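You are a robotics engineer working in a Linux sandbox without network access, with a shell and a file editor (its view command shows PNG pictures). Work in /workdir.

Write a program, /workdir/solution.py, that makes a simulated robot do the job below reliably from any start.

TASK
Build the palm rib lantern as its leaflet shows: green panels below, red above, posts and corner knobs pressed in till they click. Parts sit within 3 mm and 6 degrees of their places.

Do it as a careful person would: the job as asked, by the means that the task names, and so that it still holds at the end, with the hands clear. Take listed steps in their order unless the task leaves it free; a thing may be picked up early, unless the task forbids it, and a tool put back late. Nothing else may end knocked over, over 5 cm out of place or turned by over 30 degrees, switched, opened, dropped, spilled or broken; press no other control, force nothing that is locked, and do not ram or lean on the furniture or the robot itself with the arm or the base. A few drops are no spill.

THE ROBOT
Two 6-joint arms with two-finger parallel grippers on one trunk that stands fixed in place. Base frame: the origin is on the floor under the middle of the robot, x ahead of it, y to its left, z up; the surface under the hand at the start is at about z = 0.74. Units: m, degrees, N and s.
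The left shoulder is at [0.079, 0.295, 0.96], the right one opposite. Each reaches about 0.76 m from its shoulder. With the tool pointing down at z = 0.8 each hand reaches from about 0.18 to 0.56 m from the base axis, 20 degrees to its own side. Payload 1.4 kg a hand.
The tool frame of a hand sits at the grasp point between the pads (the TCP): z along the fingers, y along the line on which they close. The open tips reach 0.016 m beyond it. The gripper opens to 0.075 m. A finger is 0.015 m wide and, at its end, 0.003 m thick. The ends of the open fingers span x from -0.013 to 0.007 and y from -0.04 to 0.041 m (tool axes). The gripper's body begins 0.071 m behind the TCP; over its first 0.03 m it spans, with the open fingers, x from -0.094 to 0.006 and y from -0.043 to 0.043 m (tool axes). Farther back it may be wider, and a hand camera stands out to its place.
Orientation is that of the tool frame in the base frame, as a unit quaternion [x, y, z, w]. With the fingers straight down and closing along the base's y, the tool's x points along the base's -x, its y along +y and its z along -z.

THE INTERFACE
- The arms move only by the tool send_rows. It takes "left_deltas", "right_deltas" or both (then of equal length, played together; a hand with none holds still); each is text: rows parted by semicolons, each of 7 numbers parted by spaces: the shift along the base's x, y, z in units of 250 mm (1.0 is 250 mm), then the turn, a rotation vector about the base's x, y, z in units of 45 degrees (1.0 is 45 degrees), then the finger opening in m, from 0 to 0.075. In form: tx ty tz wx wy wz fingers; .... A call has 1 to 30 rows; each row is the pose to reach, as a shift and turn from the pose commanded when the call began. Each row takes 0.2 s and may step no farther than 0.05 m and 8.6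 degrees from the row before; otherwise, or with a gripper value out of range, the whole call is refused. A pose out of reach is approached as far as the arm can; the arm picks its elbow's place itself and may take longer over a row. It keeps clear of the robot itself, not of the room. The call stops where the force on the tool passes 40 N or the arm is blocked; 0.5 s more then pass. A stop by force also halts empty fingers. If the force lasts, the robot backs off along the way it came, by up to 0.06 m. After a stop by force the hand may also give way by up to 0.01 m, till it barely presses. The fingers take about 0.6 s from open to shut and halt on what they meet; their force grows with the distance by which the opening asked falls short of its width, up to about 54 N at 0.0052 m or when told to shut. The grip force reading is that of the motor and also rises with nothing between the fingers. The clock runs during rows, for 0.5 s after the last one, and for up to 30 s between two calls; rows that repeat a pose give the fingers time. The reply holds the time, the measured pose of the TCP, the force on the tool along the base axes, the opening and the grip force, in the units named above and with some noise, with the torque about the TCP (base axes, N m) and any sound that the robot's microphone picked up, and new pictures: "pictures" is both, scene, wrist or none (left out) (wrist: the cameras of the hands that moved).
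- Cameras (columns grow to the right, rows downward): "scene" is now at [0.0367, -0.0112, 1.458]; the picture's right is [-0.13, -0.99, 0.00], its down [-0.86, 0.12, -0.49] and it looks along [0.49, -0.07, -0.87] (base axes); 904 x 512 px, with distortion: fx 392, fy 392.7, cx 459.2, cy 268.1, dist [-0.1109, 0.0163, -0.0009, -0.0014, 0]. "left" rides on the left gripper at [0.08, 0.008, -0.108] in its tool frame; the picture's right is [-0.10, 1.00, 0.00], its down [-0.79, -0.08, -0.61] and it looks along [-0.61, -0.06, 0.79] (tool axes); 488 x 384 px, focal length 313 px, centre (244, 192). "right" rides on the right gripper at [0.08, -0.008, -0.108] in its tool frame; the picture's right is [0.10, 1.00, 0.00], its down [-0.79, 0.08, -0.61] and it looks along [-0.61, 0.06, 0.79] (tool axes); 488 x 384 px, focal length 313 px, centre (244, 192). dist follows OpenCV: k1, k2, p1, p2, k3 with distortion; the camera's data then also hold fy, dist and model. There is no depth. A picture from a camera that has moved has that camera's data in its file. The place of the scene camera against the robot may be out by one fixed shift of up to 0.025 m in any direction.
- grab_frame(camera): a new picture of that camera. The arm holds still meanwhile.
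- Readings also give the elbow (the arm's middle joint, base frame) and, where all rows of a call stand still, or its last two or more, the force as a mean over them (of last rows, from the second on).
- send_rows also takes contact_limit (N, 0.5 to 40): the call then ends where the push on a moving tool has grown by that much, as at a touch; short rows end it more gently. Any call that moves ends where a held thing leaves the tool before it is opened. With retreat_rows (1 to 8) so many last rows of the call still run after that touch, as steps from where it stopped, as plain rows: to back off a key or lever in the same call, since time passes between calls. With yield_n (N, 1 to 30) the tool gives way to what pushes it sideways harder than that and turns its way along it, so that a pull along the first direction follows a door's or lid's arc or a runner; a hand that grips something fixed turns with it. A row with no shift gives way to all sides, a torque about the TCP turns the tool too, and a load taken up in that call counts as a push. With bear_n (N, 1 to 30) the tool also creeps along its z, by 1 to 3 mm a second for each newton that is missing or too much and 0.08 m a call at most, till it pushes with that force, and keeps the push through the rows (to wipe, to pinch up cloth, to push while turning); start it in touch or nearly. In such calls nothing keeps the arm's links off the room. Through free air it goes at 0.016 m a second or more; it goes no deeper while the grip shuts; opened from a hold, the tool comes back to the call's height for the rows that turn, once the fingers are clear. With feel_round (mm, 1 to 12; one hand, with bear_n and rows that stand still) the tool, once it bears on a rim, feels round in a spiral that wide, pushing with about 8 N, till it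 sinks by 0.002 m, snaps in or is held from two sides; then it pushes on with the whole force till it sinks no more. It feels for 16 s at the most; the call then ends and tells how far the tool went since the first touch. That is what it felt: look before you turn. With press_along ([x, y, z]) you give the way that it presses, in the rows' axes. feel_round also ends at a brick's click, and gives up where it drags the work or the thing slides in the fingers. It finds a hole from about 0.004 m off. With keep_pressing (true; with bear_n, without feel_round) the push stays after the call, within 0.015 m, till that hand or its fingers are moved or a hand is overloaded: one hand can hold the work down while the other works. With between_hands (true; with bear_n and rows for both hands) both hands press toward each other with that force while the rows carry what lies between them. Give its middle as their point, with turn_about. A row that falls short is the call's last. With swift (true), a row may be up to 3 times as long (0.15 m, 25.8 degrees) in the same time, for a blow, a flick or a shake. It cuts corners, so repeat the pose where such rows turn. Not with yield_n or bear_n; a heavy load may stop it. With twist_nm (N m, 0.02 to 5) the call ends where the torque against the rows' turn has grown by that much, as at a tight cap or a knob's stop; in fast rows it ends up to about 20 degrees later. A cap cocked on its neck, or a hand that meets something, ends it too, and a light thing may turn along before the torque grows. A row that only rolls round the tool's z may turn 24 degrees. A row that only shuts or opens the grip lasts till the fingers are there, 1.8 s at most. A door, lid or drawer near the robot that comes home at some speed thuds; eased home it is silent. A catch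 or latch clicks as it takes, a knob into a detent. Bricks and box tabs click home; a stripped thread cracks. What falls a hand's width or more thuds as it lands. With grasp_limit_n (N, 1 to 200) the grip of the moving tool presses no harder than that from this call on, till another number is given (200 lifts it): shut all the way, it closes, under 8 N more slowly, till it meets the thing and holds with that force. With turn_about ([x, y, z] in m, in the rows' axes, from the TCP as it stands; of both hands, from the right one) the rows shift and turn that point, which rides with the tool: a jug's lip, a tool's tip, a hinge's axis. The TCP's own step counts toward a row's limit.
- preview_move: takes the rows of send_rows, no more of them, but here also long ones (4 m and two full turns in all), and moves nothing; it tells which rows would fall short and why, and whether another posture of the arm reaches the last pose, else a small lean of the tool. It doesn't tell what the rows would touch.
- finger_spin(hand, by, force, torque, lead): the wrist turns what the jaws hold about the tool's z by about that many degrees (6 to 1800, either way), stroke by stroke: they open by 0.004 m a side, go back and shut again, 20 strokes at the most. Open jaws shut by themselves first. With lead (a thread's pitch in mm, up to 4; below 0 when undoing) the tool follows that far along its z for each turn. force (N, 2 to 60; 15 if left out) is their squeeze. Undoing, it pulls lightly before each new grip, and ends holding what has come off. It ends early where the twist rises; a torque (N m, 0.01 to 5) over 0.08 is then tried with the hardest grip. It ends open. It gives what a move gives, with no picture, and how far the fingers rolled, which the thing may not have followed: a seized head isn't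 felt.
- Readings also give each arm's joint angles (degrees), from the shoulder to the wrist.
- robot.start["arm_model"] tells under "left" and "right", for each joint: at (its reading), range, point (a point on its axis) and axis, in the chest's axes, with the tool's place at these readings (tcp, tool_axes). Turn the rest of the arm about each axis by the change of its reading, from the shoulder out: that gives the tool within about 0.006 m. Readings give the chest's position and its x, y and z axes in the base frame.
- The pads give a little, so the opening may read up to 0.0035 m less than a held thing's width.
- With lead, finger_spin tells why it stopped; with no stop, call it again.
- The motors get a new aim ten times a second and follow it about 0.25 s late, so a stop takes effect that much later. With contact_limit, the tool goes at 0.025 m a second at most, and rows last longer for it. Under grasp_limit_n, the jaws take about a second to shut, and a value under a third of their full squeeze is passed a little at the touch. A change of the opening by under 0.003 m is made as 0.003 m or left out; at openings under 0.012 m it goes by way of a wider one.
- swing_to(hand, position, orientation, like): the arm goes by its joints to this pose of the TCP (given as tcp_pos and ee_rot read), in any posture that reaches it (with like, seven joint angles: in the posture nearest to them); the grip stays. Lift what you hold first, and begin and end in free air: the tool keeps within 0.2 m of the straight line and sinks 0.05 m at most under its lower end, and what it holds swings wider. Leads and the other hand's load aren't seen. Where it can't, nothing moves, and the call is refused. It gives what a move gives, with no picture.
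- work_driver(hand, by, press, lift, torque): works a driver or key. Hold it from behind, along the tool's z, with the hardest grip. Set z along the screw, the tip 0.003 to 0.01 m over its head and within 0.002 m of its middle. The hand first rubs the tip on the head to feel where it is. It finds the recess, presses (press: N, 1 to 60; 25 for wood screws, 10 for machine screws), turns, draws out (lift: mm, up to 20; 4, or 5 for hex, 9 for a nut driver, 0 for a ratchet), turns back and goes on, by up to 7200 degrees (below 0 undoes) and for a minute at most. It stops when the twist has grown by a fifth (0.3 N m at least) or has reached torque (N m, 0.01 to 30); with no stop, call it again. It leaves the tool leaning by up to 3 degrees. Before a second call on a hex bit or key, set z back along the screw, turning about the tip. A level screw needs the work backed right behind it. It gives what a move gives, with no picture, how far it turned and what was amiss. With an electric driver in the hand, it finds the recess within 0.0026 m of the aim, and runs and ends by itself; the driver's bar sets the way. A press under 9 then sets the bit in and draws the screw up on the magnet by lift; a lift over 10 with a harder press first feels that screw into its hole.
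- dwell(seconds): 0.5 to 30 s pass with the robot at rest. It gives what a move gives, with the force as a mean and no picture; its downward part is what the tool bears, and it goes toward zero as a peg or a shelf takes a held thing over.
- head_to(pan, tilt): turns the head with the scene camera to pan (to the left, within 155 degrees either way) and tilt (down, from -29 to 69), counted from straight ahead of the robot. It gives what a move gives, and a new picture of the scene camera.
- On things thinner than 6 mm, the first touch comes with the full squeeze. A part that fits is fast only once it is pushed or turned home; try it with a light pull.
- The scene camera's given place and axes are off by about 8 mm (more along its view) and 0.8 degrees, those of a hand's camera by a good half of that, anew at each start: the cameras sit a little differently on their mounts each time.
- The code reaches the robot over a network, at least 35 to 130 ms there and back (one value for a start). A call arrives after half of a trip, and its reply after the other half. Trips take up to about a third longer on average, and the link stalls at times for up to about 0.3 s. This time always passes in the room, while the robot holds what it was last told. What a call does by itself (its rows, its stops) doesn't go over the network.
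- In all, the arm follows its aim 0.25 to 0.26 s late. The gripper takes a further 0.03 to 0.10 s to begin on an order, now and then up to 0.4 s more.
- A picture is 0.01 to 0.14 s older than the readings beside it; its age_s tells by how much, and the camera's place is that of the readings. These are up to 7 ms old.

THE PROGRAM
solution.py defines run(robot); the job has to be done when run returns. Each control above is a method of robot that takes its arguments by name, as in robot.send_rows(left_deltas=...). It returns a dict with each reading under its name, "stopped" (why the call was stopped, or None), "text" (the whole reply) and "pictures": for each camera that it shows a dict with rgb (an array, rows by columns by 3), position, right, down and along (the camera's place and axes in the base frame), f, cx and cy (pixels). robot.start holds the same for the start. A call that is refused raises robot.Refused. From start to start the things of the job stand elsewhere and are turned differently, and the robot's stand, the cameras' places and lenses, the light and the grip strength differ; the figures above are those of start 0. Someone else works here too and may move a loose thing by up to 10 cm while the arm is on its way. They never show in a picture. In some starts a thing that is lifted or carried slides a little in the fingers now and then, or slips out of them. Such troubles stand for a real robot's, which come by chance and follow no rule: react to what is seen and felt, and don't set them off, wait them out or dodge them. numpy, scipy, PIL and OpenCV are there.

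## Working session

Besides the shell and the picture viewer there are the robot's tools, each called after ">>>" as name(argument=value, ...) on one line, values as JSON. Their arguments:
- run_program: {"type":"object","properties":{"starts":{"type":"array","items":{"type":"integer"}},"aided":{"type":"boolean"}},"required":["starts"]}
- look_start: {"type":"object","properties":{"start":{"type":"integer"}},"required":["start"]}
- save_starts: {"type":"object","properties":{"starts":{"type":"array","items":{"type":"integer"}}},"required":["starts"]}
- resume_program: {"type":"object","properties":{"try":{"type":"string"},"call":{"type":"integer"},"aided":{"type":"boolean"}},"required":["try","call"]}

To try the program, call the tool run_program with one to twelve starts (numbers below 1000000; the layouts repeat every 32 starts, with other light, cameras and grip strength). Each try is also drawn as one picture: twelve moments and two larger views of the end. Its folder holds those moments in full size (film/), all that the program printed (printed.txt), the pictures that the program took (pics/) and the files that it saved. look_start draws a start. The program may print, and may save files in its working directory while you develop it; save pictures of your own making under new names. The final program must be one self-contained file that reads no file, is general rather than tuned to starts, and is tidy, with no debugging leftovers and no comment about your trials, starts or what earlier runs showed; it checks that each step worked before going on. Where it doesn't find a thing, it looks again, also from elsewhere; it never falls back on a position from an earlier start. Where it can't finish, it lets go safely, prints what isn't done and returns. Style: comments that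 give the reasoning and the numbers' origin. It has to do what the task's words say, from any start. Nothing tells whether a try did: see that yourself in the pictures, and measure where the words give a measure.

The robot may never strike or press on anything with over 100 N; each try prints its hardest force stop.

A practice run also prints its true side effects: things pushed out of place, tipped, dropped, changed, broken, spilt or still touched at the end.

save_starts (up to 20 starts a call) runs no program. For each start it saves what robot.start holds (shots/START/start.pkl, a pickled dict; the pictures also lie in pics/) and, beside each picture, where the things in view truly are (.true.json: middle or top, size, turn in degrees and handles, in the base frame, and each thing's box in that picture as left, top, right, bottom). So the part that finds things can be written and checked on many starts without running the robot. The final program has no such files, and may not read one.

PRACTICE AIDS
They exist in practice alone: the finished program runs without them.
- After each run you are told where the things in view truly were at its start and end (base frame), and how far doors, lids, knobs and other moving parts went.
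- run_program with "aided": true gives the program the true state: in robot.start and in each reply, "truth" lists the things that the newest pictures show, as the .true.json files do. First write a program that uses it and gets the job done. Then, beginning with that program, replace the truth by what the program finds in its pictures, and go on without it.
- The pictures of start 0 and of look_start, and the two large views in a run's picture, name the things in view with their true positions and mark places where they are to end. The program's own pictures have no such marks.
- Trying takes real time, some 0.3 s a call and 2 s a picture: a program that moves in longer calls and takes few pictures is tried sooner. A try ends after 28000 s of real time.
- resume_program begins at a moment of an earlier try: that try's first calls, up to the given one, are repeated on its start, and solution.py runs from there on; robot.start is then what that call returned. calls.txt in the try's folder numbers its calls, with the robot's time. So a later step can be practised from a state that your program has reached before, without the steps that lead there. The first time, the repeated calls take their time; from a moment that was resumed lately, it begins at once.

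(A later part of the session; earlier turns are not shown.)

```bash
cd /workdir; cat src/p3*.py src/p4*.py
```

```text
# -------------------------------------------------------------------------------------- vision

def step_up(value, low, high):
    return np.clip((value - low) / (high - low), 0, 1)


def colour_shares(rgb):
    """How well each pixel fits each colour class, from 0 to 1.

    In the plane of log(R/G) and log(G/B) a material keeps its direction from light to shade: red
    weave lies at 15 degrees, brown wood at 40, pale wood at 68, green weave at 112, the table at 220.
    """
    smooth = cv2.GaussianBlur(rgb, (0, 0), 0.6)
    logs = np.log(smooth + 6)
    a, b = logs[..., 0] - logs[..., 1], logs[..., 1] - logs[..., 2]
    hue, strength = np.degrees(np.arctan2(b, a) + np.pi / 3) % 360 - 60, np.hypot(a, b)
    brightness = smooth.mean(2)

    def hues(low, high, least):
        return step_up(hue, low - 4, low + 4) * step_up(hue, high + 4, high - 4) * step_up(strength, least / 2, least * 1.5)

    blue = hues(185, 260, 0.12)
    table = np.median(brightness[blue > 0.9]) if (blue > 0.9).mean() > 0.01 else 130.0
    grey = step_up(strength, 0.3, 0.15)
    return np.stack([blue, hues(-10, 52, 0.12), hues(52, 90, 0.22), hues(90, 150, 0.25), hues(-10, 28, 0.3),
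                     grey * (1 - blue) * step_up(brightness, 0.5 * table, 0.8 * table),
                     step_up(strength, 0.4, 0.25) * step_up(brightness, 0.85 * table, 0.65 * table)]).astype(np.float32)


class Picture:
    def __init__(self, data):
        self.rgb = data["rgb"].astype(np.float32)
        self.shares = colour_shares(self.rgb)
        self.light = np.log(cv2.GaussianBlur(self.rgb.mean(2), (0, 0), 0.6) + 20)[None]
        self.size = np.array(self.rgb.shape[1::-1])
        self.focal = np.array([data["f"], data.get("fy", data["f"])])
        self.centre = np.array([data["cx"], data["cy"]]) - 0.5  # the cameras count from a pixel's corner
        self.distortion = data.get("dist", np.zeros(5))
        self.given = shift(*data["position"])
        self.given[:3, :3] = Rotation.from_matrix(np.c_[data["right"], data["down"], data["along"]]).as_matrix()
        self.blinds = np.zeros((0, 4))  # balls over the arms that stand in the picture

    def project(self, points):
        """Pixels of points in the camera's frame; points behind or far beside it land outside."""
        depth = np.maximum(points[..., 2], 1e-6)
        x, y = np.clip(points[..., 0] / depth, -1.8, 1.8), np.clip(points[..., 1] / depth, -1.8, 1.8)
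        k1, k2, p1, p2, k3 = self.distortion
        if k1:
            r = x * x + y * y
            radial = 1 + r * (k1 + r * (k2 + r * k3))
            x, y = x * radial + 2 * p1 * x * y + p2 * (r + 2 * x * x), y * radial + 2 * p2 * x * y + p1 * (r + 2 * y * y)
        return np.stack([x, y], -1) * self.focal + self.centre

    def shows(self, pixels, border=5):
        return ((pixels > border) & (pixels < self.size - 1 - border)).all(-1)

    def shares_at(self, points, *colours, layers=None):
        """The shares of the given colour classes at the points; 0 outside the picture."""
        pixels = self.project(points)
        u, v = np.moveaxis(np.clip(np.rint(pixels), 0, self.size - 1).astype(int), -1, 0)
        shown = self.shows(pixels, 0)
        return [(self.shares if layers is None else layers)[colour, v, u] * shown for colour in colours]

    def covered(self, things, camera):
        """Mask of the pixels that these things account for, with a rim of one pixel."""
        mask = np.zeros(self.rgb.shape[:2], np.uint8)
        for thing in things:
            for solid in thing.kind.solids:
                corners = carry(inverse(camera) @ thing.pose, solid.corners)
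                if corners[:, 2].min() > 0.01:
                    cv2.fillConvexPoly(mask, cv2.convexHull(np.rint(self.project(corners)).astype(np.int32)), 1)
        return cv2.dilate(mask, np.ones((3, 3), np.uint8))

    def border(self, own, behind, inner, outer):
        """How much the pairs of points look like a thing of one class ending before another.

        Deep shade and a grazing view take the colour out of wood, so the end of the background
        counts as much as the end of the thing's colour; both together count most.
        """
        own_in, behind_in = self.shares_at(inner, own, behind)
        own_out, behind_out = self.shares_at(outer, own, behind)
        ends, begins = own_in * (1 - own_out), behind_out * (1 - behind_in)
        return 0.65 * (ends + begins) - 0.3 * ends * begins

    def contrast(self, inner, outer):
        """How much the pairs of points differ in brightness, from 0 to 1."""
        one, other = (self.shares_at(points, 0, layers=self.light)[0] for points in (inner, outer))
        return step_up(np.abs(one - other), 0.05, 0.5) * (one * other > 0)

    def colour(self, points):
        """Interpolated RGB at points of shape (rows, columns, 3)."""
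        return cv2.remap(self.rgb, self.project(points).astype(np.float32), None, cv2.INTER_LINEAR,
                         borderMode=cv2.BORDER_REPLICATE)


def first_hits(things, eye, targets):
    """Casts rays from the eye through the targets.

    Returns how far each gets, as a share of the way to its target, and the colour and the index
    of the thing that it meets (-1 for none).
    """
    way, colour, met = np.full(len(targets), np.inf), np.full(len(targets), -1), np.full(len(targets), -1)
    for index, thing in enumerate(things):
        to_local = inverse(thing.pose)
        origin = carry(to_local, eye[None])[0]
        rays = carry(to_local, targets) - origin
        heading = unit(rays)
        if not (length(np.cross(heading, origin)) < thing.kind.radius).any():
            continue
        for solid in thing.kind.solids:
            near = np.flatnonzero(length(np.cross(heading, solid.centre - origin)) < solid.radius)
            rate = rays[near] @ solid.planes[:, :3].T + 1e-12
            crossing = -(solid.planes[:, :3] @ origin + solid.planes[:, 3]) / rate
            enters, leaves = np.where(rate < 0, crossing, 0).max(1), np.where(rate > 0, crossing, np.inf).min(1)
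            hit = (enters < leaves) & (enters < way[near])
            way[near[hit]], colour[near[hit]], met[near[hit]] = enters[hit], solid.colour, index
    return way, colour, met


def behind_balls(balls, eye, targets):
    """Whether the way from the eye to each target passes through one of the balls."""
    rays, centres = targets - eye, balls[:, :3] - eye
    nearest = np.clip(rays @ centres.T / (rays ** 2).sum(1)[:, None], 0, 1)
    return (length(nearest[..., None] * rays[:, None] - centres) < balls[:, 3]).any(1)


def edge_frames(kind, eyes, focal):
    """For eye(s) in the kind's frame: which edge samples are outline, which are creases facing the
    eye, and the step in space that moves each of them outward by one pixel."""
    view = kind.points - eyes[..., None, :]
    one, other = (view * kind.one_face).sum(-1) < 0, (view * kind.other_face).sum(-1) < 0
    out = unit(np.cross(kind.steps, view))
    out *= np.where((out * (kind.one_face + kind.other_face)).sum(-1) < 0, -1, 1)[..., None]
    return one != other, one & other & kind.creases, out * length(view)[..., None] / focal


class Outline:
    """The edge samples of a thing that a camera should see, in the thing's own frame.

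    Samples are 'bold' where the colour class changes across the edge: those cannot be taken for a
    shadow's edge, so they alone decide whether the thing is there.
    """

    def __init__(self, thing, others, picture, camera):
        kind, pose = thing.kind, thing.pose
        seen = inverse(camera) @ pose
        eye = inverse(seen)[:3, 3]
        outline, crease, out = edge_frames(kind, eye, picture.focal[0])
        keep = np.flatnonzero((outline | crease) & picture.shows(picture.project(carry(seen, kind.points))))
        points, out = kind.points[keep], out[keep]
        lifted = points + 0.3 * MM * unit(kind.one_face + kind.other_face)[keep]
        probes = carry(pose, np.vstack([lifted, points - 1.5 * out, points + 2.5 * out]))
        things = [thing] + [other for other in others if other is not thing]
        way, colour, met = (a.reshape(3, -1) for a in first_hits(things, camera[:3, 3], probes))
        clear = (way[0] > 0.995) & ((way[1:] > 0.99) | (met[1:] == 0)).all(0)
        clear &= ~behind_balls(picture.blinds, camera[:3, 3], probes[:len(keep)])
        bold = outline[keep] & (colour[1] == kind.colours[keep]) & (colour[2] != colour[1])
        steps = kind.steps[keep]
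        pixels = length(np.cross(steps, unit(points - eye))) / length(out)
        self.points, self.out, self.bold = points[clear], out[clear], bold[clear]
        self.along = unit(steps[clear]) * length(self.out)[:, None]
        self.colours, self.pixels = kind.colours[keep][clear], pixels[clear]
        self.behind = np.where(colour[2] < 0, BLUE, colour[2])[clear]

    def telling(self):
        return self.pixels[self.bold].sum() + 0.2 * self.pixels.sum() > 25

    def search(self, picture, seen, covariance, rng):
        """The twist within the covariance that best lays the edges on changes of colour or brightness.

        Random guesses are drawn ever closer round the best ones, with ever finer probes.
        """
        bold, faint = (rng.permutation(np.flatnonzero(self.bold == flag))[:count] for flag, count in ((True, 100), (False, 50)))
        weight = min(0.6 * self.pixels[~self.bold].sum() / self.pixels[self.bold].sum(), 0.5) / max(len(faint), 1)
        values, vectors = np.linalg.eigh(covariance)
        root = vectors * np.sqrt(np.maximum(values, 0))
        mean, scatter = np.zeros(6), 1.4 * np.eye(6)
        for _ in range(6):
            draws = np.vstack([mean, mean + rng.standard_normal((1200, 6)) @ scatter.T])
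            poses = seen @ nudge(draws @ root.T)
            probe = np.clip(self.doubt(root @ scatter @ scatter.T @ root.T) / 4, 1.8, 8)
            across_bold, across_faint = ([carry(poses, self.points[chosen] + side * probe * self.out[chosen])
                                          for side in (-1, 1)] for chosen in (bold, faint))
            score = picture.border(self.colours[bold], self.behind[bold], *across_bold).mean(1)
            score += weight * picture.contrast(*across_faint).sum(1)
            best = draws[np.argsort((draws ** 2).sum(1) / 2 - 60 * score)[:30]]
            mean = best[0]
            scatter = np.linalg.cholesky(0.8 * np.cov(best.T) + 0.1 * scatter @ scatter.T)
        return root @ mean

    def slopes(self):
        """Pixels by which each sample moves outward, per unit of the thing's twist."""
        gradient = self.out / (self.out ** 2).sum(1)[:, None]
        return np.c_[gradient, np.cross(self.points, gradient)]

    def doubt(self, covariance):
        """How many pixels the less certain edges may be off."""
        slopes = self.slopes()
        return np.sqrt(np.percentile(((slopes @ covariance) * slopes).sum(1), 80))

    def match(self, picture, seen, reach):
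        """Each sample's offset to the likeliest edge within reach (pixels), and whether it has one."""
        steps = np.arange(-reach - 0.5, reach + 0.6, 0.5)
        lines = self.points[:, None] + self.out[:, None] * steps[:, None]

        def moved(by):
            return carry(seen, lines + by[:, None])

        middle = sum(picture.colour(moved(self.along * k + self.out * 0.5))
                     - picture.colour(moved(self.along * k - self.out * 0.5)) for k in (-1.2, 0, 1.2)) / 3
        slope = length(middle)
        contrast = slope / (picture.colour(moved(0 * self.out)).mean(2) + 40)
        border = picture.border(self.colours[:, None], self.behind[:, None], moved(-1.8 * self.out), moved(2.2 * self.out))
        score = np.minimum(contrast, 0.4) * np.where(self.bold[:, None], np.maximum(border, 0.05), 0.3)
        before, peak, after = slope[:, :-2], slope[:, 1:-1], slope[:, 2:]
        score = score[:, 1:-1] * ((peak >= before) & (peak > after))
        rows, best = np.arange(len(lines)), (score * np.exp(-(steps[1:-1] / reach) ** 2)).argmax(1)
        between = 0.25 * (before - after) / np.minimum(before - 2 * peak + after, -1e-6)
        return steps[best + 1] + between[rows, best], score[rows, best] > 0.025

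    def fit(self, picture, seen, covariance, twist):
        """Refines the twist.  Returns it, the normal equations of the edges, and the share that fits."""
        slopes = self.slopes()
        # Neighbouring samples err alike, so every 12 pixels of edge count as one look good to 0.4 pixels.
        worth = np.minimum(self.pixels / 12, 1) / 0.4 ** 2 * np.where(self.bold, 1, 0.5)
        for reach, tolerance in ((4, 2.0), (3, 1.2), (2, 0.8), (2, 0.8)):
            offsets, found = self.match(picture, seen @ nudge(twist), reach)
            wanted = offsets + slopes @ twist
            for _ in range(3):
                weights = found * worth / (1 + ((wanted - slopes @ twist) / tolerance) ** 2) ** 2
                information, pull = slopes.T * weights @ slopes, slopes.T * weights @ wanted
                twist = covariance @ np.linalg.solve(np.eye(6) + information @ covariance, pull)
        fits = found & (np.abs(wanted - slopes @ twist) < 1.2)
        return twist, information, pull, np.average(fits, weights=self.pixels * np.where(self.bold, 1, 0.1))


def propose(kind, rests, picture, camera, known, area):
    """Likely poses of a kind of thing on the table, best first, each with a score from 0 to 1.

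    rests are the ways in which it may lie at the origin, area the ranges of x and y.  A pose scores
    where its outline parts the thing's colour from the table's, or from a thing that is known.
    """
    (_, width, size), to_camera = np.sort(np.ptp(kind.cloud, axis=0)), inverse(camera)
    tile = max(0.048, size / 2)
    covered = picture.covered(known, camera)
    layers = np.stack([picture.shares[kind.colour] * (1 - covered), np.maximum(picture.shares[BLUE], 0.5 * covered), covered])
    within = np.array(box(*[np.arange(-tile / 2, tile / 2, max(0.004, size / 35))] * 2, [0]))
    found = []
    for centre in np.array(box(*[np.arange(low + tile / 2, high + tile / 2, tile) for low, high in area], [TABLE])):
        # Most tiles can be passed over, as they show too little of the colour for the thing's size.
        around = within[:, None] * max(1.5, 1.2 * size / tile) + centre + np.outer([0, 0.5, 1], Z) * min(size, 0.03)
        if picture.shares_at(carry(to_camera, around), 0, layers=layers)[0].mean() < min(0.2, 8 * size * width):
            continue
        for rest in rests:
            pose = shift(*centre) @ rest
            outline = Outline(SimpleNamespace(kind=kind, pose=pose), [], picture, camera)
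            chosen = np.flatnonzero(outline.bold & (outline.colours == kind.colour) & (outline.behind == BLUE))
            chosen = chosen[::1 + len(chosen) // 50]
            if len(chosen) < 6:
                continue
            # From close by, the probes must still span the 4 mm between the places that are tried.
            probe = unit(outline.out[chosen]) * np.maximum(length(outline.out[chosen]) * (3 if size > 0.07 else 1.5), 2 * MM)[:, None]
< truncated lines 265-272 >
...))
    best = []
    for score, pose in sorted(found, key=lambda pair: -pair[0]):
        # One edge that reaches into the picture would fit almost anywhere.
        shown = picture.shows(picture.project(carry(to_camera @ pose, kind.cloud))).mean() > 0.6
        if shown and all(length(pose[:2, 3] - other[:2, 3]) > 0.02 or pose[:3, 2] @ other[:3, 2] < 0.9 for _, other in best):
            best.append((score, pose))
    return best


# ---------------------------------------------------------------------------- the world's model

class Estimate:
    """Something with unknowns in the filter; slots says where they lie in its state."""

    def __init__(self, world, deviations):
        self.world = world
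        self.slots = slice(len(world.covariance), len(world.covariance) + len(deviations))
        world.covariance = np.pad(world.covariance, (0, len(deviations)))
        world.estimates.append(self)
        self.loosen(deviations)

    def loosen(self, deviations):
        self.world.covariance[self.slots, self.slots] += np.diag(np.square(deviations))

    def forget(self, deviations):
        self.world.covariance[self.slots] = self.world.covariance[:, self.slots] = 0
        self.loosen(deviations)


class Thing(Estimate):
    """A rigid thing that rides on its parent: a rack, the base, a hand, a finger's arm or nothing."""

    def __init__(self, world, kind, local, deviations, parent=None):
        super().__init__(world, deviations)
        self.kind, self.local, self.parent = kind, local, parent
        world.things.append(self)

    @property
    def pose(self):
        return self.local if self.parent is None else self.parent.pose @ self.local

    def jacobian(self):
        """(6, states): the twist of the pose, about the base origin, per error of the state."""
        out = np.zeros((6, len(self.world.covariance))) if self.parent is None else self.parent.jacobian()
        out[:, self.slots] += adjoint(self.pose)
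        return out

    def correct(self, change):
        self.local = self.local @ nudge(change)

    def hand_over(self, parent):
        """Gives the thing another parent, and keeps what is known of where it is."""
        pose, before = self.pose, self.jacobian()
        change = np.eye(len(self.world.covariance))
        change[self.slots] = adjoint(inverse(pose)) @ (before if parent is None else before - parent.jacobian())
        self.world.covariance = change @ self.world.covariance @ change.T
        self.parent, self.local = parent, pose if parent is None else inverse(parent.pose) @ pose

    def loosen_about(self, frame, deviations):
        """Allows for a further twist, with these deviations in the axes of the given pose."""
        root = adjoint(inverse(self.pose) @ frame) * deviations
        self.world.covariance[self.slots, self.slots] += root @ root.T

    def let_slide(self, metres, degrees):
        """Allows for a further slide and turn on the table."""
        self.loosen_about(shift(*self.pose[:3, 3]), on_table(metres, degrees))

    def put(self, parent, local, deviations):
        self.parent, self.local = parent, local
        self.forget(deviations)


class Camera(Estimate):
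    """A camera whose given pose is off by an unknown twist; it rides on an arm or on the head."""

    def __init__(self, world, deviations, arm=None):
        super().__init__(world, deviations)
        self.arm, self.error, self.given = arm, np.eye(4), np.eye(4)

    @property
    def pose(self):
        pose = self.given @ self.error
        return pose if self.arm is None else self.arm.pose @ pose

    def jacobian(self):
        out = np.zeros((6, len(self.world.covariance))) if self.arm is None else self.arm.jacobian()
        out[:, self.slots] += adjoint(self.pose)
        return out

    def correct(self, change):
        self.error = self.error @ nudge(change)


class Linkage(Estimate):
    """Where an arm's tool truly is.

    Each true joint angle is its reading plus an offset, a sag that grows with the load, backlash
    on the side that it came from, and a small drift that fades as the arm moves on.  The arm's
    stand also leans and sits a little off.  The priors are the spread seen in calibrations.
    """

    SAG, BACKLASH = np.array([0, 0.05, 0.05, 0.5, 0.6, 0]), np.array([0.12, 0.02, 0, 0.01, 0.01, 0.02])
    DRIFT = np.array([0.04, 0.04, 0.04, 0.06, 0.06, 0.06])
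    DEVIATIONS = np.r_[[1.8, 1, 1, 2.5, 2.5, 2.5], [0, 0.08, 0.08, 0.3, 0.5, 0], [0.05] + [0.03] * 5, DRIFT,
                       spread(4 * MM, [0.7, 0.7, 0])]

    def __init__(self, world, side):
        super().__init__(world, self.DEVIATIONS)
        self.side, self.sign = side, SIDES[side]
        self.errors = np.r_[np.zeros(6), self.SAG, self.BACKLASH, np.zeros(6)]
        self.shoulder = self.leaning = shift(*SHOULDER * [1, self.sign, 1])
        self.read, self.slack = None, np.zeros(6)
        self.camera = Camera(world, spread([3.2 * MM, 3.2 * MM, 6.5 * MM], 0.27), self)
        self.fingers = [Thing(world, kind, np.eye(4), np.zeros(6), self) for kind in FINGERS.values()]

    def error_terms(self, joints, slack):
        return np.hstack([np.eye(6), np.diag(gravity_torques(self.sign, joints)), np.diag(slack), np.eye(6)])

    def reading_for(self, joints):
        return joints - self.error_terms(joints, np.zeros(6)) @ self.errors

    def pose_at(self, joints):
        return self.stand @ tool_pose(self.sign, joints)

    def joints_at(self, pose):
        return joints_for(self.sign, inverse(self.stand) @ pose)

    def as_read(self, joints):
        """Like reading_for(), but rough and for many postures at once."""
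        return joints - self.joints + self.read

    def room(self, joints):
        """Degrees left to the nearest end of a joint's range, which holds for its reading."""
        return joint_room(self.as_read(joints))

    def correct(self, change):
        self.errors = self.errors + change[:24]
        self.leaning = self.leaning @ nudge(change[24:])
        self.stand = self.leaning @ inverse(self.shoulder)
        self.joints = self.read + self.error_terms(self.read, self.slack) @ self.errors
        self.pose = self.pose_at(self.joints)

    def jacobian(self):
        out = np.zeros((6, len(self.world.covariance)))
        by_joint = adjoint(self.stand) @ joint_twists(self.sign, self.joints)
        out[:, self.slots] = np.c_[by_joint @ np.radians(self.error_terms(self.read, self.slack)), adjoint(self.leaning)]
        return out

    def take_readings(self, reply):
        self.opening = reply[self.side + "_opening"]
        for side, finger in zip(FINGERS, self.fingers):
            finger.local = shift(y=side * self.opening / 2)
        axes = Rotation.from_quat(reply[self.side + "_ee_rot"]).as_matrix()
        self.take_pose(reply[self.side + "_tcp_pos"], axes, np.delete(reply[self.side + "_joint angles"], 2))

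    def take_pose(self, position, axes, coarse_joints):
        """The joints are worked out from the tool's pose, which is given with more digits."""
        self.read_pose = shift(*position)
        self.read_pose[:3, :3] = axes
        read = joints_for(self.sign, self.read_pose)
        if not joint_room(read) > -5:
            read = coarse_joints
        if self.read is not None:
            moved = read - self.read
            self.slack = np.clip(self.slack - moved / self.BACKLASH[0], -1, 1)
            self.fade(np.exp(-np.maximum(np.abs(moved) - 0.12, 0).sum() / 25))  # 0.12: the readings' rounding
        self.read = read
        self.correct(np.zeros(30))

    def fade(self, kept, deviations=DRIFT):
        """Keeps only this share of what was known of the drift."""
        drift, kept = slice(self.slots.start + 18, self.slots.start + 24), kept * np.ones(6)
        self.errors = self.errors * np.r_[np.ones(18), kept]
        self.world.covariance[drift] *= kept[:, None]
        self.world.covariance[:, drift] *= kept
        self.world.covariance[drift, drift] += np.diag((1 - kept ** 2) * deviations ** 2)


class World:
    """One extended Kalman filter over the robot's errors and the poses of all things."""

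    # What the shapes' models and the pictures' edges cannot be trusted below.
    FLOOR = np.diag(spread(0.15 * MM, 0.08) ** 2)

    def __init__(self):
        self.covariance, self.estimates, self.things = np.zeros((0, 0)), [], []
        self.rng = np.random.default_rng(0)

    def relative(self, thing, other):
        """Jacobian and covariance of a thing's twist, in its own axes, against something else."""
        jacobian = adjoint(inverse(thing.pose)) @ (thing.jacobian() - other.jacobian())
        return jacobian, jacobian @ self.covariance @ jacobian.T

    def steer(self, thing, other, twist, information, pull):
        """Moves all estimates to agree with a sighting of the thing, off by about this twist against
        the other.  Returns by how much the covariance may shrink for it."""
        measured = inverse(other.pose) @ thing.pose @ nudge(twist)
        total = np.zeros(len(self.covariance))
        for _ in range(3):  # the first errors are degrees, too large for one linear step
            jacobian, covariance = self.relative(thing, other)
            gain = self.covariance @ jacobian.T @ np.linalg.inv(np.eye(6) + information @ (covariance + self.FLOOR))
            left = twist_of(inverse(thing.pose) @ other.pose @ measured)
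            change = gain @ (pull + information @ (left + jacobian @ total - twist)) - total
            total += change
            for estimate in self.estimates:
                estimate.correct(change[estimate.slots])
        return gain @ information @ (jacobian @ self.covariance)

    def absorb(self, *sighting):
        shrunk = self.covariance - self.steer(*sighting)
        self.covariance = (shrunk + shrunk.T) / 2

    def snapshot(self):
        return self.covariance.copy(), [dict(vars(estimate)) for estimate in self.estimates]

    def restore(self, snapshot):
        self.covariance = snapshot[0].copy()
        for estimate, fields in zip(self.estimates, snapshot[1]):
            vars(estimate).update(fields)

    def observe(self, thing, picture, camera, enough=0.55, doubt=np.inf):
        """Fits a thing in a picture and learns from it if enough of its edges fit.

        Returns the share that fits, or None if too little of the thing should be in view, or if its
        edges are more pixels in doubt than given.
        """
        outline = Outline(thing, self.things, picture, camera.pose)
        covariance = self.relative(thing, camera)[1] + self.FLOOR
        if not outline.telling() or outline.doubt(covariance) > doubt:
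            return None
        seen, twist = inverse(camera.pose) @ thing.pose, np.zeros(6)
        if outline.doubt(covariance) > 1.5 and outline.bold.sum() >= 4:
            twist = outline.search(picture, seen, covariance, self.rng)
            # What hides what is worked out anew, with all else moved as that find suggests.
            before, firm = self.snapshot(), np.linalg.inv(self.FLOOR)
            self.steer(thing, camera, twist, firm, firm @ twist)
            outline = Outline(thing, self.things, picture, camera.pose)
            self.restore(before)
            if not outline.telling():
                return None
        twist, information, pull, share = outline.fit(picture, seen, covariance, twist)
        if twist @ np.linalg.solve(covariance, twist) > 60:  # far beyond what was thought possible
            share = 0.0
        if share >= enough:
            self.absorb(thing, camera, twist, information, pull)
        return share

    def evidence(self, thing, picture, camera):
        """How much more the picture's colours are as with the thing than as without it, from -1 to 1.

        None if it would make next to no difference.
        """
        cloud, eye = thing.kind.cloud, camera.pose[:3, 3]
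        points = carry(thing.pose, cloud + 0.2 * (cloud.mean(0) - cloud))
        way, own, _ = first_hits([thing], eye, points)
        other_way, other, _ = first_hits([known for known in self.things if known is not thing], eye, points)
        other, seen = np.where(other < 0, BLUE, other), carry(inverse(camera.pose), points)
        tells = (way < other_way) & (own != other) & picture.shows(picture.project(seen))
        tells &= ~behind_balls(picture.blinds, eye, points)
        if tells.mean() < 0.1:
            return None
        with_it, without = picture.shares_at(seen[tells], own[tells], other[tells])
        return (with_it - without).mean()

    def locate(self, thing, rests, picture, camera, area, enough=0.55, shunned=()):
        """Looks all over the area, but for the shunned places, for a thing on the table; True if it is there."""
        before = self.snapshot()
        known = [other for other in self.things if other is not thing]
        tried = []
        guesses = [(score, pose) for score, pose in propose(thing.kind, rests, picture, camera.pose, known, area)
                   if score > 0.25 and all(length(pose[:3, 3] - place) > 0.015 for place in shunned)]
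        lies = tilt_of(rests).max() > 45
        for score, pose in guesses[:12 if lies else 4]:
            # The guess says where it is for this camera; where it is on the table is left open.
            level = adjoint(inverse(pose) @ shift(*pose[:3, 3]))
            thing.put(None, pose, np.zeros(6))
            self.covariance[thing.slots, thing.slots] = level @ np.diag(on_table(0.1, 4 * (len(rests) > 1) + 4 * lies) ** 2) @ level.T
            back = np.linalg.inv(level)
            self.absorb(thing, camera, np.zeros(6), back.T @ np.diag([1, 1, 0, 0, 0, 0]) @ back / (4 * MM) ** 2, np.zeros(6))
            share = self.observe(thing, picture, camera)
            if share is None:  # mostly hidden, so the colours alone must do
                share = 0.55 * (score > 0.6)
            if share >= enough:
                tried.append((share + score + (self.evidence(thing, picture, camera) or 0), self.snapshot()))
            self.restore(before)
        if tried:
            self.restore(max(tried, key=lambda pair: pair[0])[1])
        return bool(tried)


def on_table(metres, degrees):
    """Deviations of a thing that stands on the table, so can only slide and turn."""
    return spread([metres, metres, 0.1 * MM], [0.05, 0.05, degrees])


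def upright(kind):
    """The ways in which a kind can stand, in steps of 7.5 degrees."""
    return turn("z", np.arange(-180, 180, 7.5) / kind.turns)[::kind.turns] if kind.turns else np.eye(4)[None]


def fallen(kind):
    """The ways in which a part can come to rest after a fall; only a post cannot stay standing."""
    step = 7.5 if kind.turns else 20
    lying = turn("z", np.arange(0, 180 if kind in PANELS.values() else 360, step)) @ LYING[kind]
    return lying if kind is POST else np.vstack([upright(kind), lying])
```

```bash
cd /workdir; cat src/p5*.py
```

```text
# -------------------------------------------------------------------------------------- motion

def between(start, end, shares):
    """Poses on the straight way from one pose to another."""
    poses = shift(*(start[:3, 3] + np.outer(shares, end[:3, 3] - start[:3, 3])).T)
    whole = Rotation.from_matrix(end[:3, :3] @ start[:3, :3].T).as_rotvec()
    poses[:, :3, :3] = Rotation.from_rotvec(np.outer(shares, whole)).as_matrix() @ start[:3, :3]
    return poses


def ease(share):
    return 0.15 * share + 0.85 * share ** 2 * (3 - 2 * share)


def step_sizes(poses):
    """Metres and degrees from each pose to the next."""
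    steps = twist_of(inverse(poses[:-1]) @ poses[1:])
    return length(steps[:, :3]), np.degrees(length(steps[:, 3:]))


def in_rows(start, poses):
    """The poses, with more put in wherever a step is longer than a row may be (50 mm, 8.6 degrees)."""
    way = np.array([start, *poses])
    metres, degrees = step_sizes(way)
    counts = np.maximum(metres / 0.049, degrees / 8.5).astype(int) + 1
    return np.vstack([between(a, b, np.arange(1, count + 1) / count) for a, b, count in zip(way, poses, counts)])


class Arm(Linkage):
    """Moves one arm by true poses: it plans round the things and undoes the readings' errors."""

    # Swung out to the side, clear of the scene camera's view and of the other arm.
    PARKED = np.array([-60.0, -10, 100, 80, 90, 0])
    # Shoulder, elbow and wrist with the hand drawn up high over all things.
    RAISED = np.array([-8.0, 75, 75])
    # Shoulder and elbow are shaken against each other, so that the tool itself hardly moves.
    SHAKE = np.array([1, 1, -1, 1, 1, 1])
    # N m per radian, from the torques read against the joints' lag while pressing.
    STIFFNESS = np.array([80, 80, 80, 10, 10, 10])

    def __init__(self, bench, side):
        super().__init__(bench, side)
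        self.bench, self.other, self.held, self.held_width = bench, None, None, 0.0
        self.take_readings(bench.robot.start)
        self.camera.given = inverse(self.read_pose) @ Picture(bench.robot.start["pictures"][side]).given
        self.command, self.grip, self.astray = self.read_pose, self.opening, False
        self.lead = np.zeros(6)  # how far the joints' command has been found to need to run ahead
        self.stops = []  # poses of the tool that have led to trouble; later plans shun them

    # ---- room

    def gaps(self, joints, opening=None, skip=(), load=None, others=None, higher=0.0):
        """The least gap to anything, for each row of true joint angles and with the arm so much higher.

        load is a kind and its pose in the tool frame, to be carried along.  others are the postures
        of the other arm to allow for, if not the present one.
        """
        joints = np.atleast_2d(joints)
        opening = self.opening if opening is None else opening
        hand = bare = hand_balls(self.sign, opening)
        if load:
            hand = np.vstack([hand, np.c_[carry(load[1], load[0].cloud), np.zeros(len(load[0].cloud))]])
        links = link_balls(self.sign, joints)
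        points = np.concatenate([carry(self.pose_at(joints), hand[:, :3]), carry(self.stand, links[:, :10, :3])], 1)
        flat = np.asfortranarray(points.reshape(-1, 3) + higher * Z)
        deck = DECK.gaps(self.stand, flat)
        gaps = np.minimum(flat[:, 2] - TABLE, deck)
        for thing in self.world.things:
            if len(thing.kind.blocks) and thing not in skip and thing is not self.held:
                gaps = np.minimum(gaps, thing.kind.gaps(thing.pose, flat))
        gaps = (gaps.reshape(len(joints), -1) - np.r_[hand[:, 3], links[0, :10, 3]]).min(1)
        close = deck.reshape(len(joints), -1)[:, :len(bare)].min(1) < FAR
        if close.any():
            gaps[close] = np.minimum(gaps[close], self.leeway(self.as_read(joints[close]), opening, higher))
        return np.minimum(gaps, self.apart(joints, others))

    def leeway(self, commands, opening, higher=0.0):
        """How much nearer to itself the robot would let the hand come, for each row of commanded joints."""
        hand = hand_balls(self.sign, opening)
        points = carry(tool_pose(self.sign, commands), hand[:, :3]) + higher * Z
        gaps = KEEP_OUT.gaps(np.eye(4), points.reshape(-1, 3)).reshape(len(commands), -1) - hand[:, 3]
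        return gaps.min(1) - KEEP_OUT_GAP

    def apart(self, joints, others=None):
        """The gap to the other arm alone."""
        links = link_balls(self.sign, joints)
        others = link_balls(self.other.sign, self.other.joints if others is None else others).reshape(-1, 4)
        gaps = length(links[:, :, None, :3] - others[:, :3]) - links[:, :, None, 3] - others[:, 3]
        return np.minimum(gaps.min((1, 2)) - 0.005, FAR)

    def blinds(self):
        """Balls over all of the arm but the fingers, whose shape is known better."""
        hand = hand_balls(self.sign, 0.0)
        hand = np.vstack([hand[hand[:, 3] > 0], np.array(box([-80, -45, -10], [-35, 0, 35], [-88], [25])) * MM])
        links = link_balls(self.sign, self.joints)[:10]
        return np.vstack([np.c_[carry(self.pose, hand[:, :3]), hand[:, 3]], links])

    def load(self):
        return self.held and (self.held.kind, self.held.local)

    def route(self, goal, margin):
        """Corners of a way in joint space to the goal that keeps the margin, except near its ends."""
        start = self.joints
        ends = self.gaps([start, goal], load=self.load())
        places = self.pose_at(np.array([start, goal]))[:, :3, 3]

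        def clear(a, b):
            path = a + np.outer(np.linspace(0, 1, 2 + int(np.abs(b - a).max() / 1.5)), b - a)
            away = length(self.pose_at(path)[:, None, :3, 3] - places)
            needed = np.minimum((ends - 1.5 * MM + 0.15 * away).min(1), margin)
            return all((self.gaps(path[k::5], load=self.load()) >= needed[k::5]).all() for k in (2, 0, 3, 1, 4) if k < len(path))

        def onward(tree):
            """Steps to try from a tree of ways: up from its root at first, then at random from any end."""
            root = tree[0][0]
            for k in (1, 2, 3, 4):
                yield tree[0], self.joints_at(shift(z=0.04 * k) @ self.pose_at(root))
                yield tree[0], np.r_[root[0], root[1:4] + k / 4 * (self.RAISED - root[1:4]), root[4:]]
            for _ in range(120):
                way = tree[rng.integers(len(tree))]
                step = rng.normal(0, [20, 12, 15, 20, 15, 25]) + np.r_[0, (self.RAISED - way[-1][1:4]) / 2, 0, 0]
                yield way, way[-1] + rng.uniform(0.15, 1) * step

        def straightened(corners):
            for k in range(len(corners) - 1, 1, -1):
                if clear(corners[0], corners[k]):
                    return [corners[k]] + straightened(corners[k:])
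            return corners[1:2] and corners[1:2] + straightened(corners[1:])

        if clear(start, goal):
            return [goal]
        outs, ins, rng = [[start]], [[goal]], self.world.rng
        for steps in zip(onward(outs), onward(ins)):
            for (way, end), tree, others in zip(steps, (outs, ins), (ins, outs)):
                if self.room(end) > 1 and clear(way[-1], end):
                    tree.append(way + [end])
                    for other in sorted(others, key=lambda other: length(other[-1] - end))[:3]:
                        if clear(end, other[-1]):
                            out, into = (tree[-1], other) if tree is outs else (other, tree[-1])
                            return straightened(out + into[::-1])
        if margin > 0.015:
            return self.route(goal, margin / 2)
        self.stops.append(self.pose_at(goal))
        raise Trouble(f"no clear way for the {self.side} arm")

    # ---- moves

    def send(self, poses, grip=None, pressing=False, **options):
        """Plays commanded poses as rows, and returns whether all were played.

        Only a hand that is pressing may be stopped on the way.
        """
        self.grip = float(np.clip(self.grip if grip is None else grip, 0, 0.075))
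        poses = in_rows(self.command, poses)
        for first in range(0, len(poses), 30):
            part = np.array([self.command, *poses[first:first + 30]])
            turns = Rotation.from_matrix(part[1:, :3, :3] @ self.command[:3, :3].T).as_rotvec(degrees=True)
            rows = np.c_[(part[1:, :3, 3] - self.command[:3, 3]) / 0.25, turns / 45, np.full(len(turns), self.grip)]
            text = "; ".join(" ".join(f"{value:.6f}" for value in row) for row in rows)
            reply = self.bench.call("send_rows", **{self.side + "_deltas": text}, **options)
            stopped = reply["stopped"] or next((reply[key] for key in reply if "out of reach" in key), None)
            self.command = self.left_at(part, stopped) if stopped else part[-1]
            if stopped:
                self.astray, self.lead = True, np.zeros(6)
                self.other.astray |= bool(reply["stopped"])
                break
        self.check_hold()
        self.other.check_hold()
        if stopped:
            self.stops.append(self.pose)
            if not pressing:
                raise Trouble(f"the {self.side} arm did not get all the way ({stopped})")
        return not stopped

    def left_at(self, poses, message):
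        """About where the command is after a call that ended early: a row that falls short leaves it
        as far on as it could get, and a stop leaves it at the reading."""
        short = re.search(r"row (\d+).*short by ([\d.]+) m", str(message))
        if not short:
            return self.read_pose
        row = poses[int(short[1]) - 1:][:2]
        return between(*row, [max(1 - float(short[2]) / max(step_sizes(row)[0][0], MM), 0)])[0]

    def check_hold(self):
        # The pads give, so the opening reads up to 3.5 mm under the width.
        if self.held and not -4 * MM < self.opening - self.held_width < 2 * MM:
            part, self.held = self.held, None
            part.hand_over(None)
            self.bench.lose(part, dropped=True)
            raise Trouble(f"the fingers stand {self.opening / MM:.0f} mm apart, so do not hold the {part.kind.name}")

    def regain(self):
        """Ties the command to a known pose again, which only swing_to takes.  Needs free air."""
        if self.astray:
            self.bench.call("swing_to", hand=self.side, position=self.command[:3, 3].tolist(),
                            orientation=Rotation.from_matrix(self.command[:3, :3]).as_quat().tolist())
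            self.astray = False

    def command_for(self, joints):
        if self.room(joints) < -5:
            raise Trouble(f"out of the {self.side} arm's reach")
        return tool_pose(self.sign, self.reading_for(joints) + self.lead)

    def travel(self, goal, margin=0.03, grip=None):
        """Goes to these true joint angles through free air."""
        self.regain()
        self.lead = np.zeros(6)
        start, poses = joints_for(self.sign, self.command), []
        for corner in self.route(goal, margin):
            corner = self.reading_for(corner)
            for count in itertools.count(2):
                # Easing in and out, and a pause at each corner, keep the lagging arm on its way.
                share = np.linspace(0, 1, count)
                leg = tool_pose(self.sign, start + np.outer(ease(share), corner - start))
                metres, degrees = step_sizes(leg)
                if metres.max() < 0.046 and degrees.max() < 8.2 and metres[-1] < 0.012:
                    break
            start, poses = corner, poses + list(leg[1:]) + [leg[-1]]
        # For half a second after a brisk stop the hand can be degrees from its reading.
        self.send(poses + poses[-1:] * 2, grip)

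    def glide(self, pose, step=0.01, **options):
        """Goes straight to a true pose, by so many metres a row."""
        end = self.command_for(self.joints_at(pose))
        metres, degrees = step_sizes(np.array([self.command, end]))
        count = int(max(metres[0] / step, degrees[0] / 4)) + 1
        self.send(between(self.command, end, ease(np.r_[1:count + 1, count, count] / count)), **options)

    def set_grip(self, opening, **options):
        self.send([self.command] * 2, grip=opening, **options)

    def miss(self, pose, points):
        """How far points of the tool are from where they would be at this pose; height counts less."""
        return length((carry(self.pose, points) - carry(pose, points)) * [1, 1, 0.4]).max()

    def strain(self, force, read):
        """How far the joints' commands must run ahead of their readings for the tool to push so hard.

        The wrist is so soft that a command straight down would bend it and shove the work aside.
        """
        wrench = np.r_[force, np.cross(tool_pose(self.sign, read)[:3, 3], force)]
        return np.degrees(joint_twists(self.sign, read).T @ wrench / self.STIFFNESS)

    def pulse(self, force):
        """Pushes with a force that swells and ebbs in one call, as a strained arm at rest counts as
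        blocked.  False if the robot cuts it short."""
        swell = np.r_[1:11, 10:-1:-1, 0] / 10
        joints = joints_for(self.sign, self.command) + np.outer(swell, self.strain(force, self.read))
        return self.send(tool_pose(self.sign, joints), pressing=True)

    def shiver(self, poses, amplitudes, push=0.0):
        """Goes along true poses with the joints' commands shaken to and fro by so many degrees, and
        bearing down with so many newtons.

        Friction holds each joint up to 0.6 degrees short of its command.  A shake of that size frees
        them all and hardly shows at the tool.
        """
        joints = self.joints_at(poses)
        if self.room(joints).min() < -5:
            raise Trouble(f"out of the {self.side} arm's reach")
        shake = np.outer(amplitudes * np.resize([1, 1, -1, -1], len(poses)), self.SHAKE)
        joints = joints + self.reading_for(joints[-1]) - joints[-1] + self.lead + self.strain(-push * Z, self.read)
        self.send(tool_pose(self.sign, np.vstack([joints + shake, joints[-1]])))
        # The shake leaves the backlash somewhere in the middle.
        self.slack = np.zeros(6)
        self.fade([0.7, 0.9, 0.9, 0.9, 0.9, 0.9], np.maximum(self.DRIFT, 0.7 * self.BACKLASH))
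        self.correct(np.zeros(30))

    def settle(self, pose, points, within, tries=4):
        """Brings the tool to a true pose close by.  Every move ends with a chance error of about half
        a millimetre, so only a part of what a dying shake leaves is added to the next command."""
        for attempt in range(tries):
            if self.miss(pose, points) < within:
                return
            if attempt:
                self.lead = np.clip(self.lead + 0.4 * (self.joints_at(pose) - self.joints), -0.5, 0.5)
            elif self.miss(pose, points) > 0.006:
                self.glide(pose)
            self.shiver(np.array([pose] * 28), np.linspace(0.7, 0.1, 28))

    def park(self):
        if np.abs(self.joints - self.PARKED).max() > 8:
            self.travel(self.PARKED)
```

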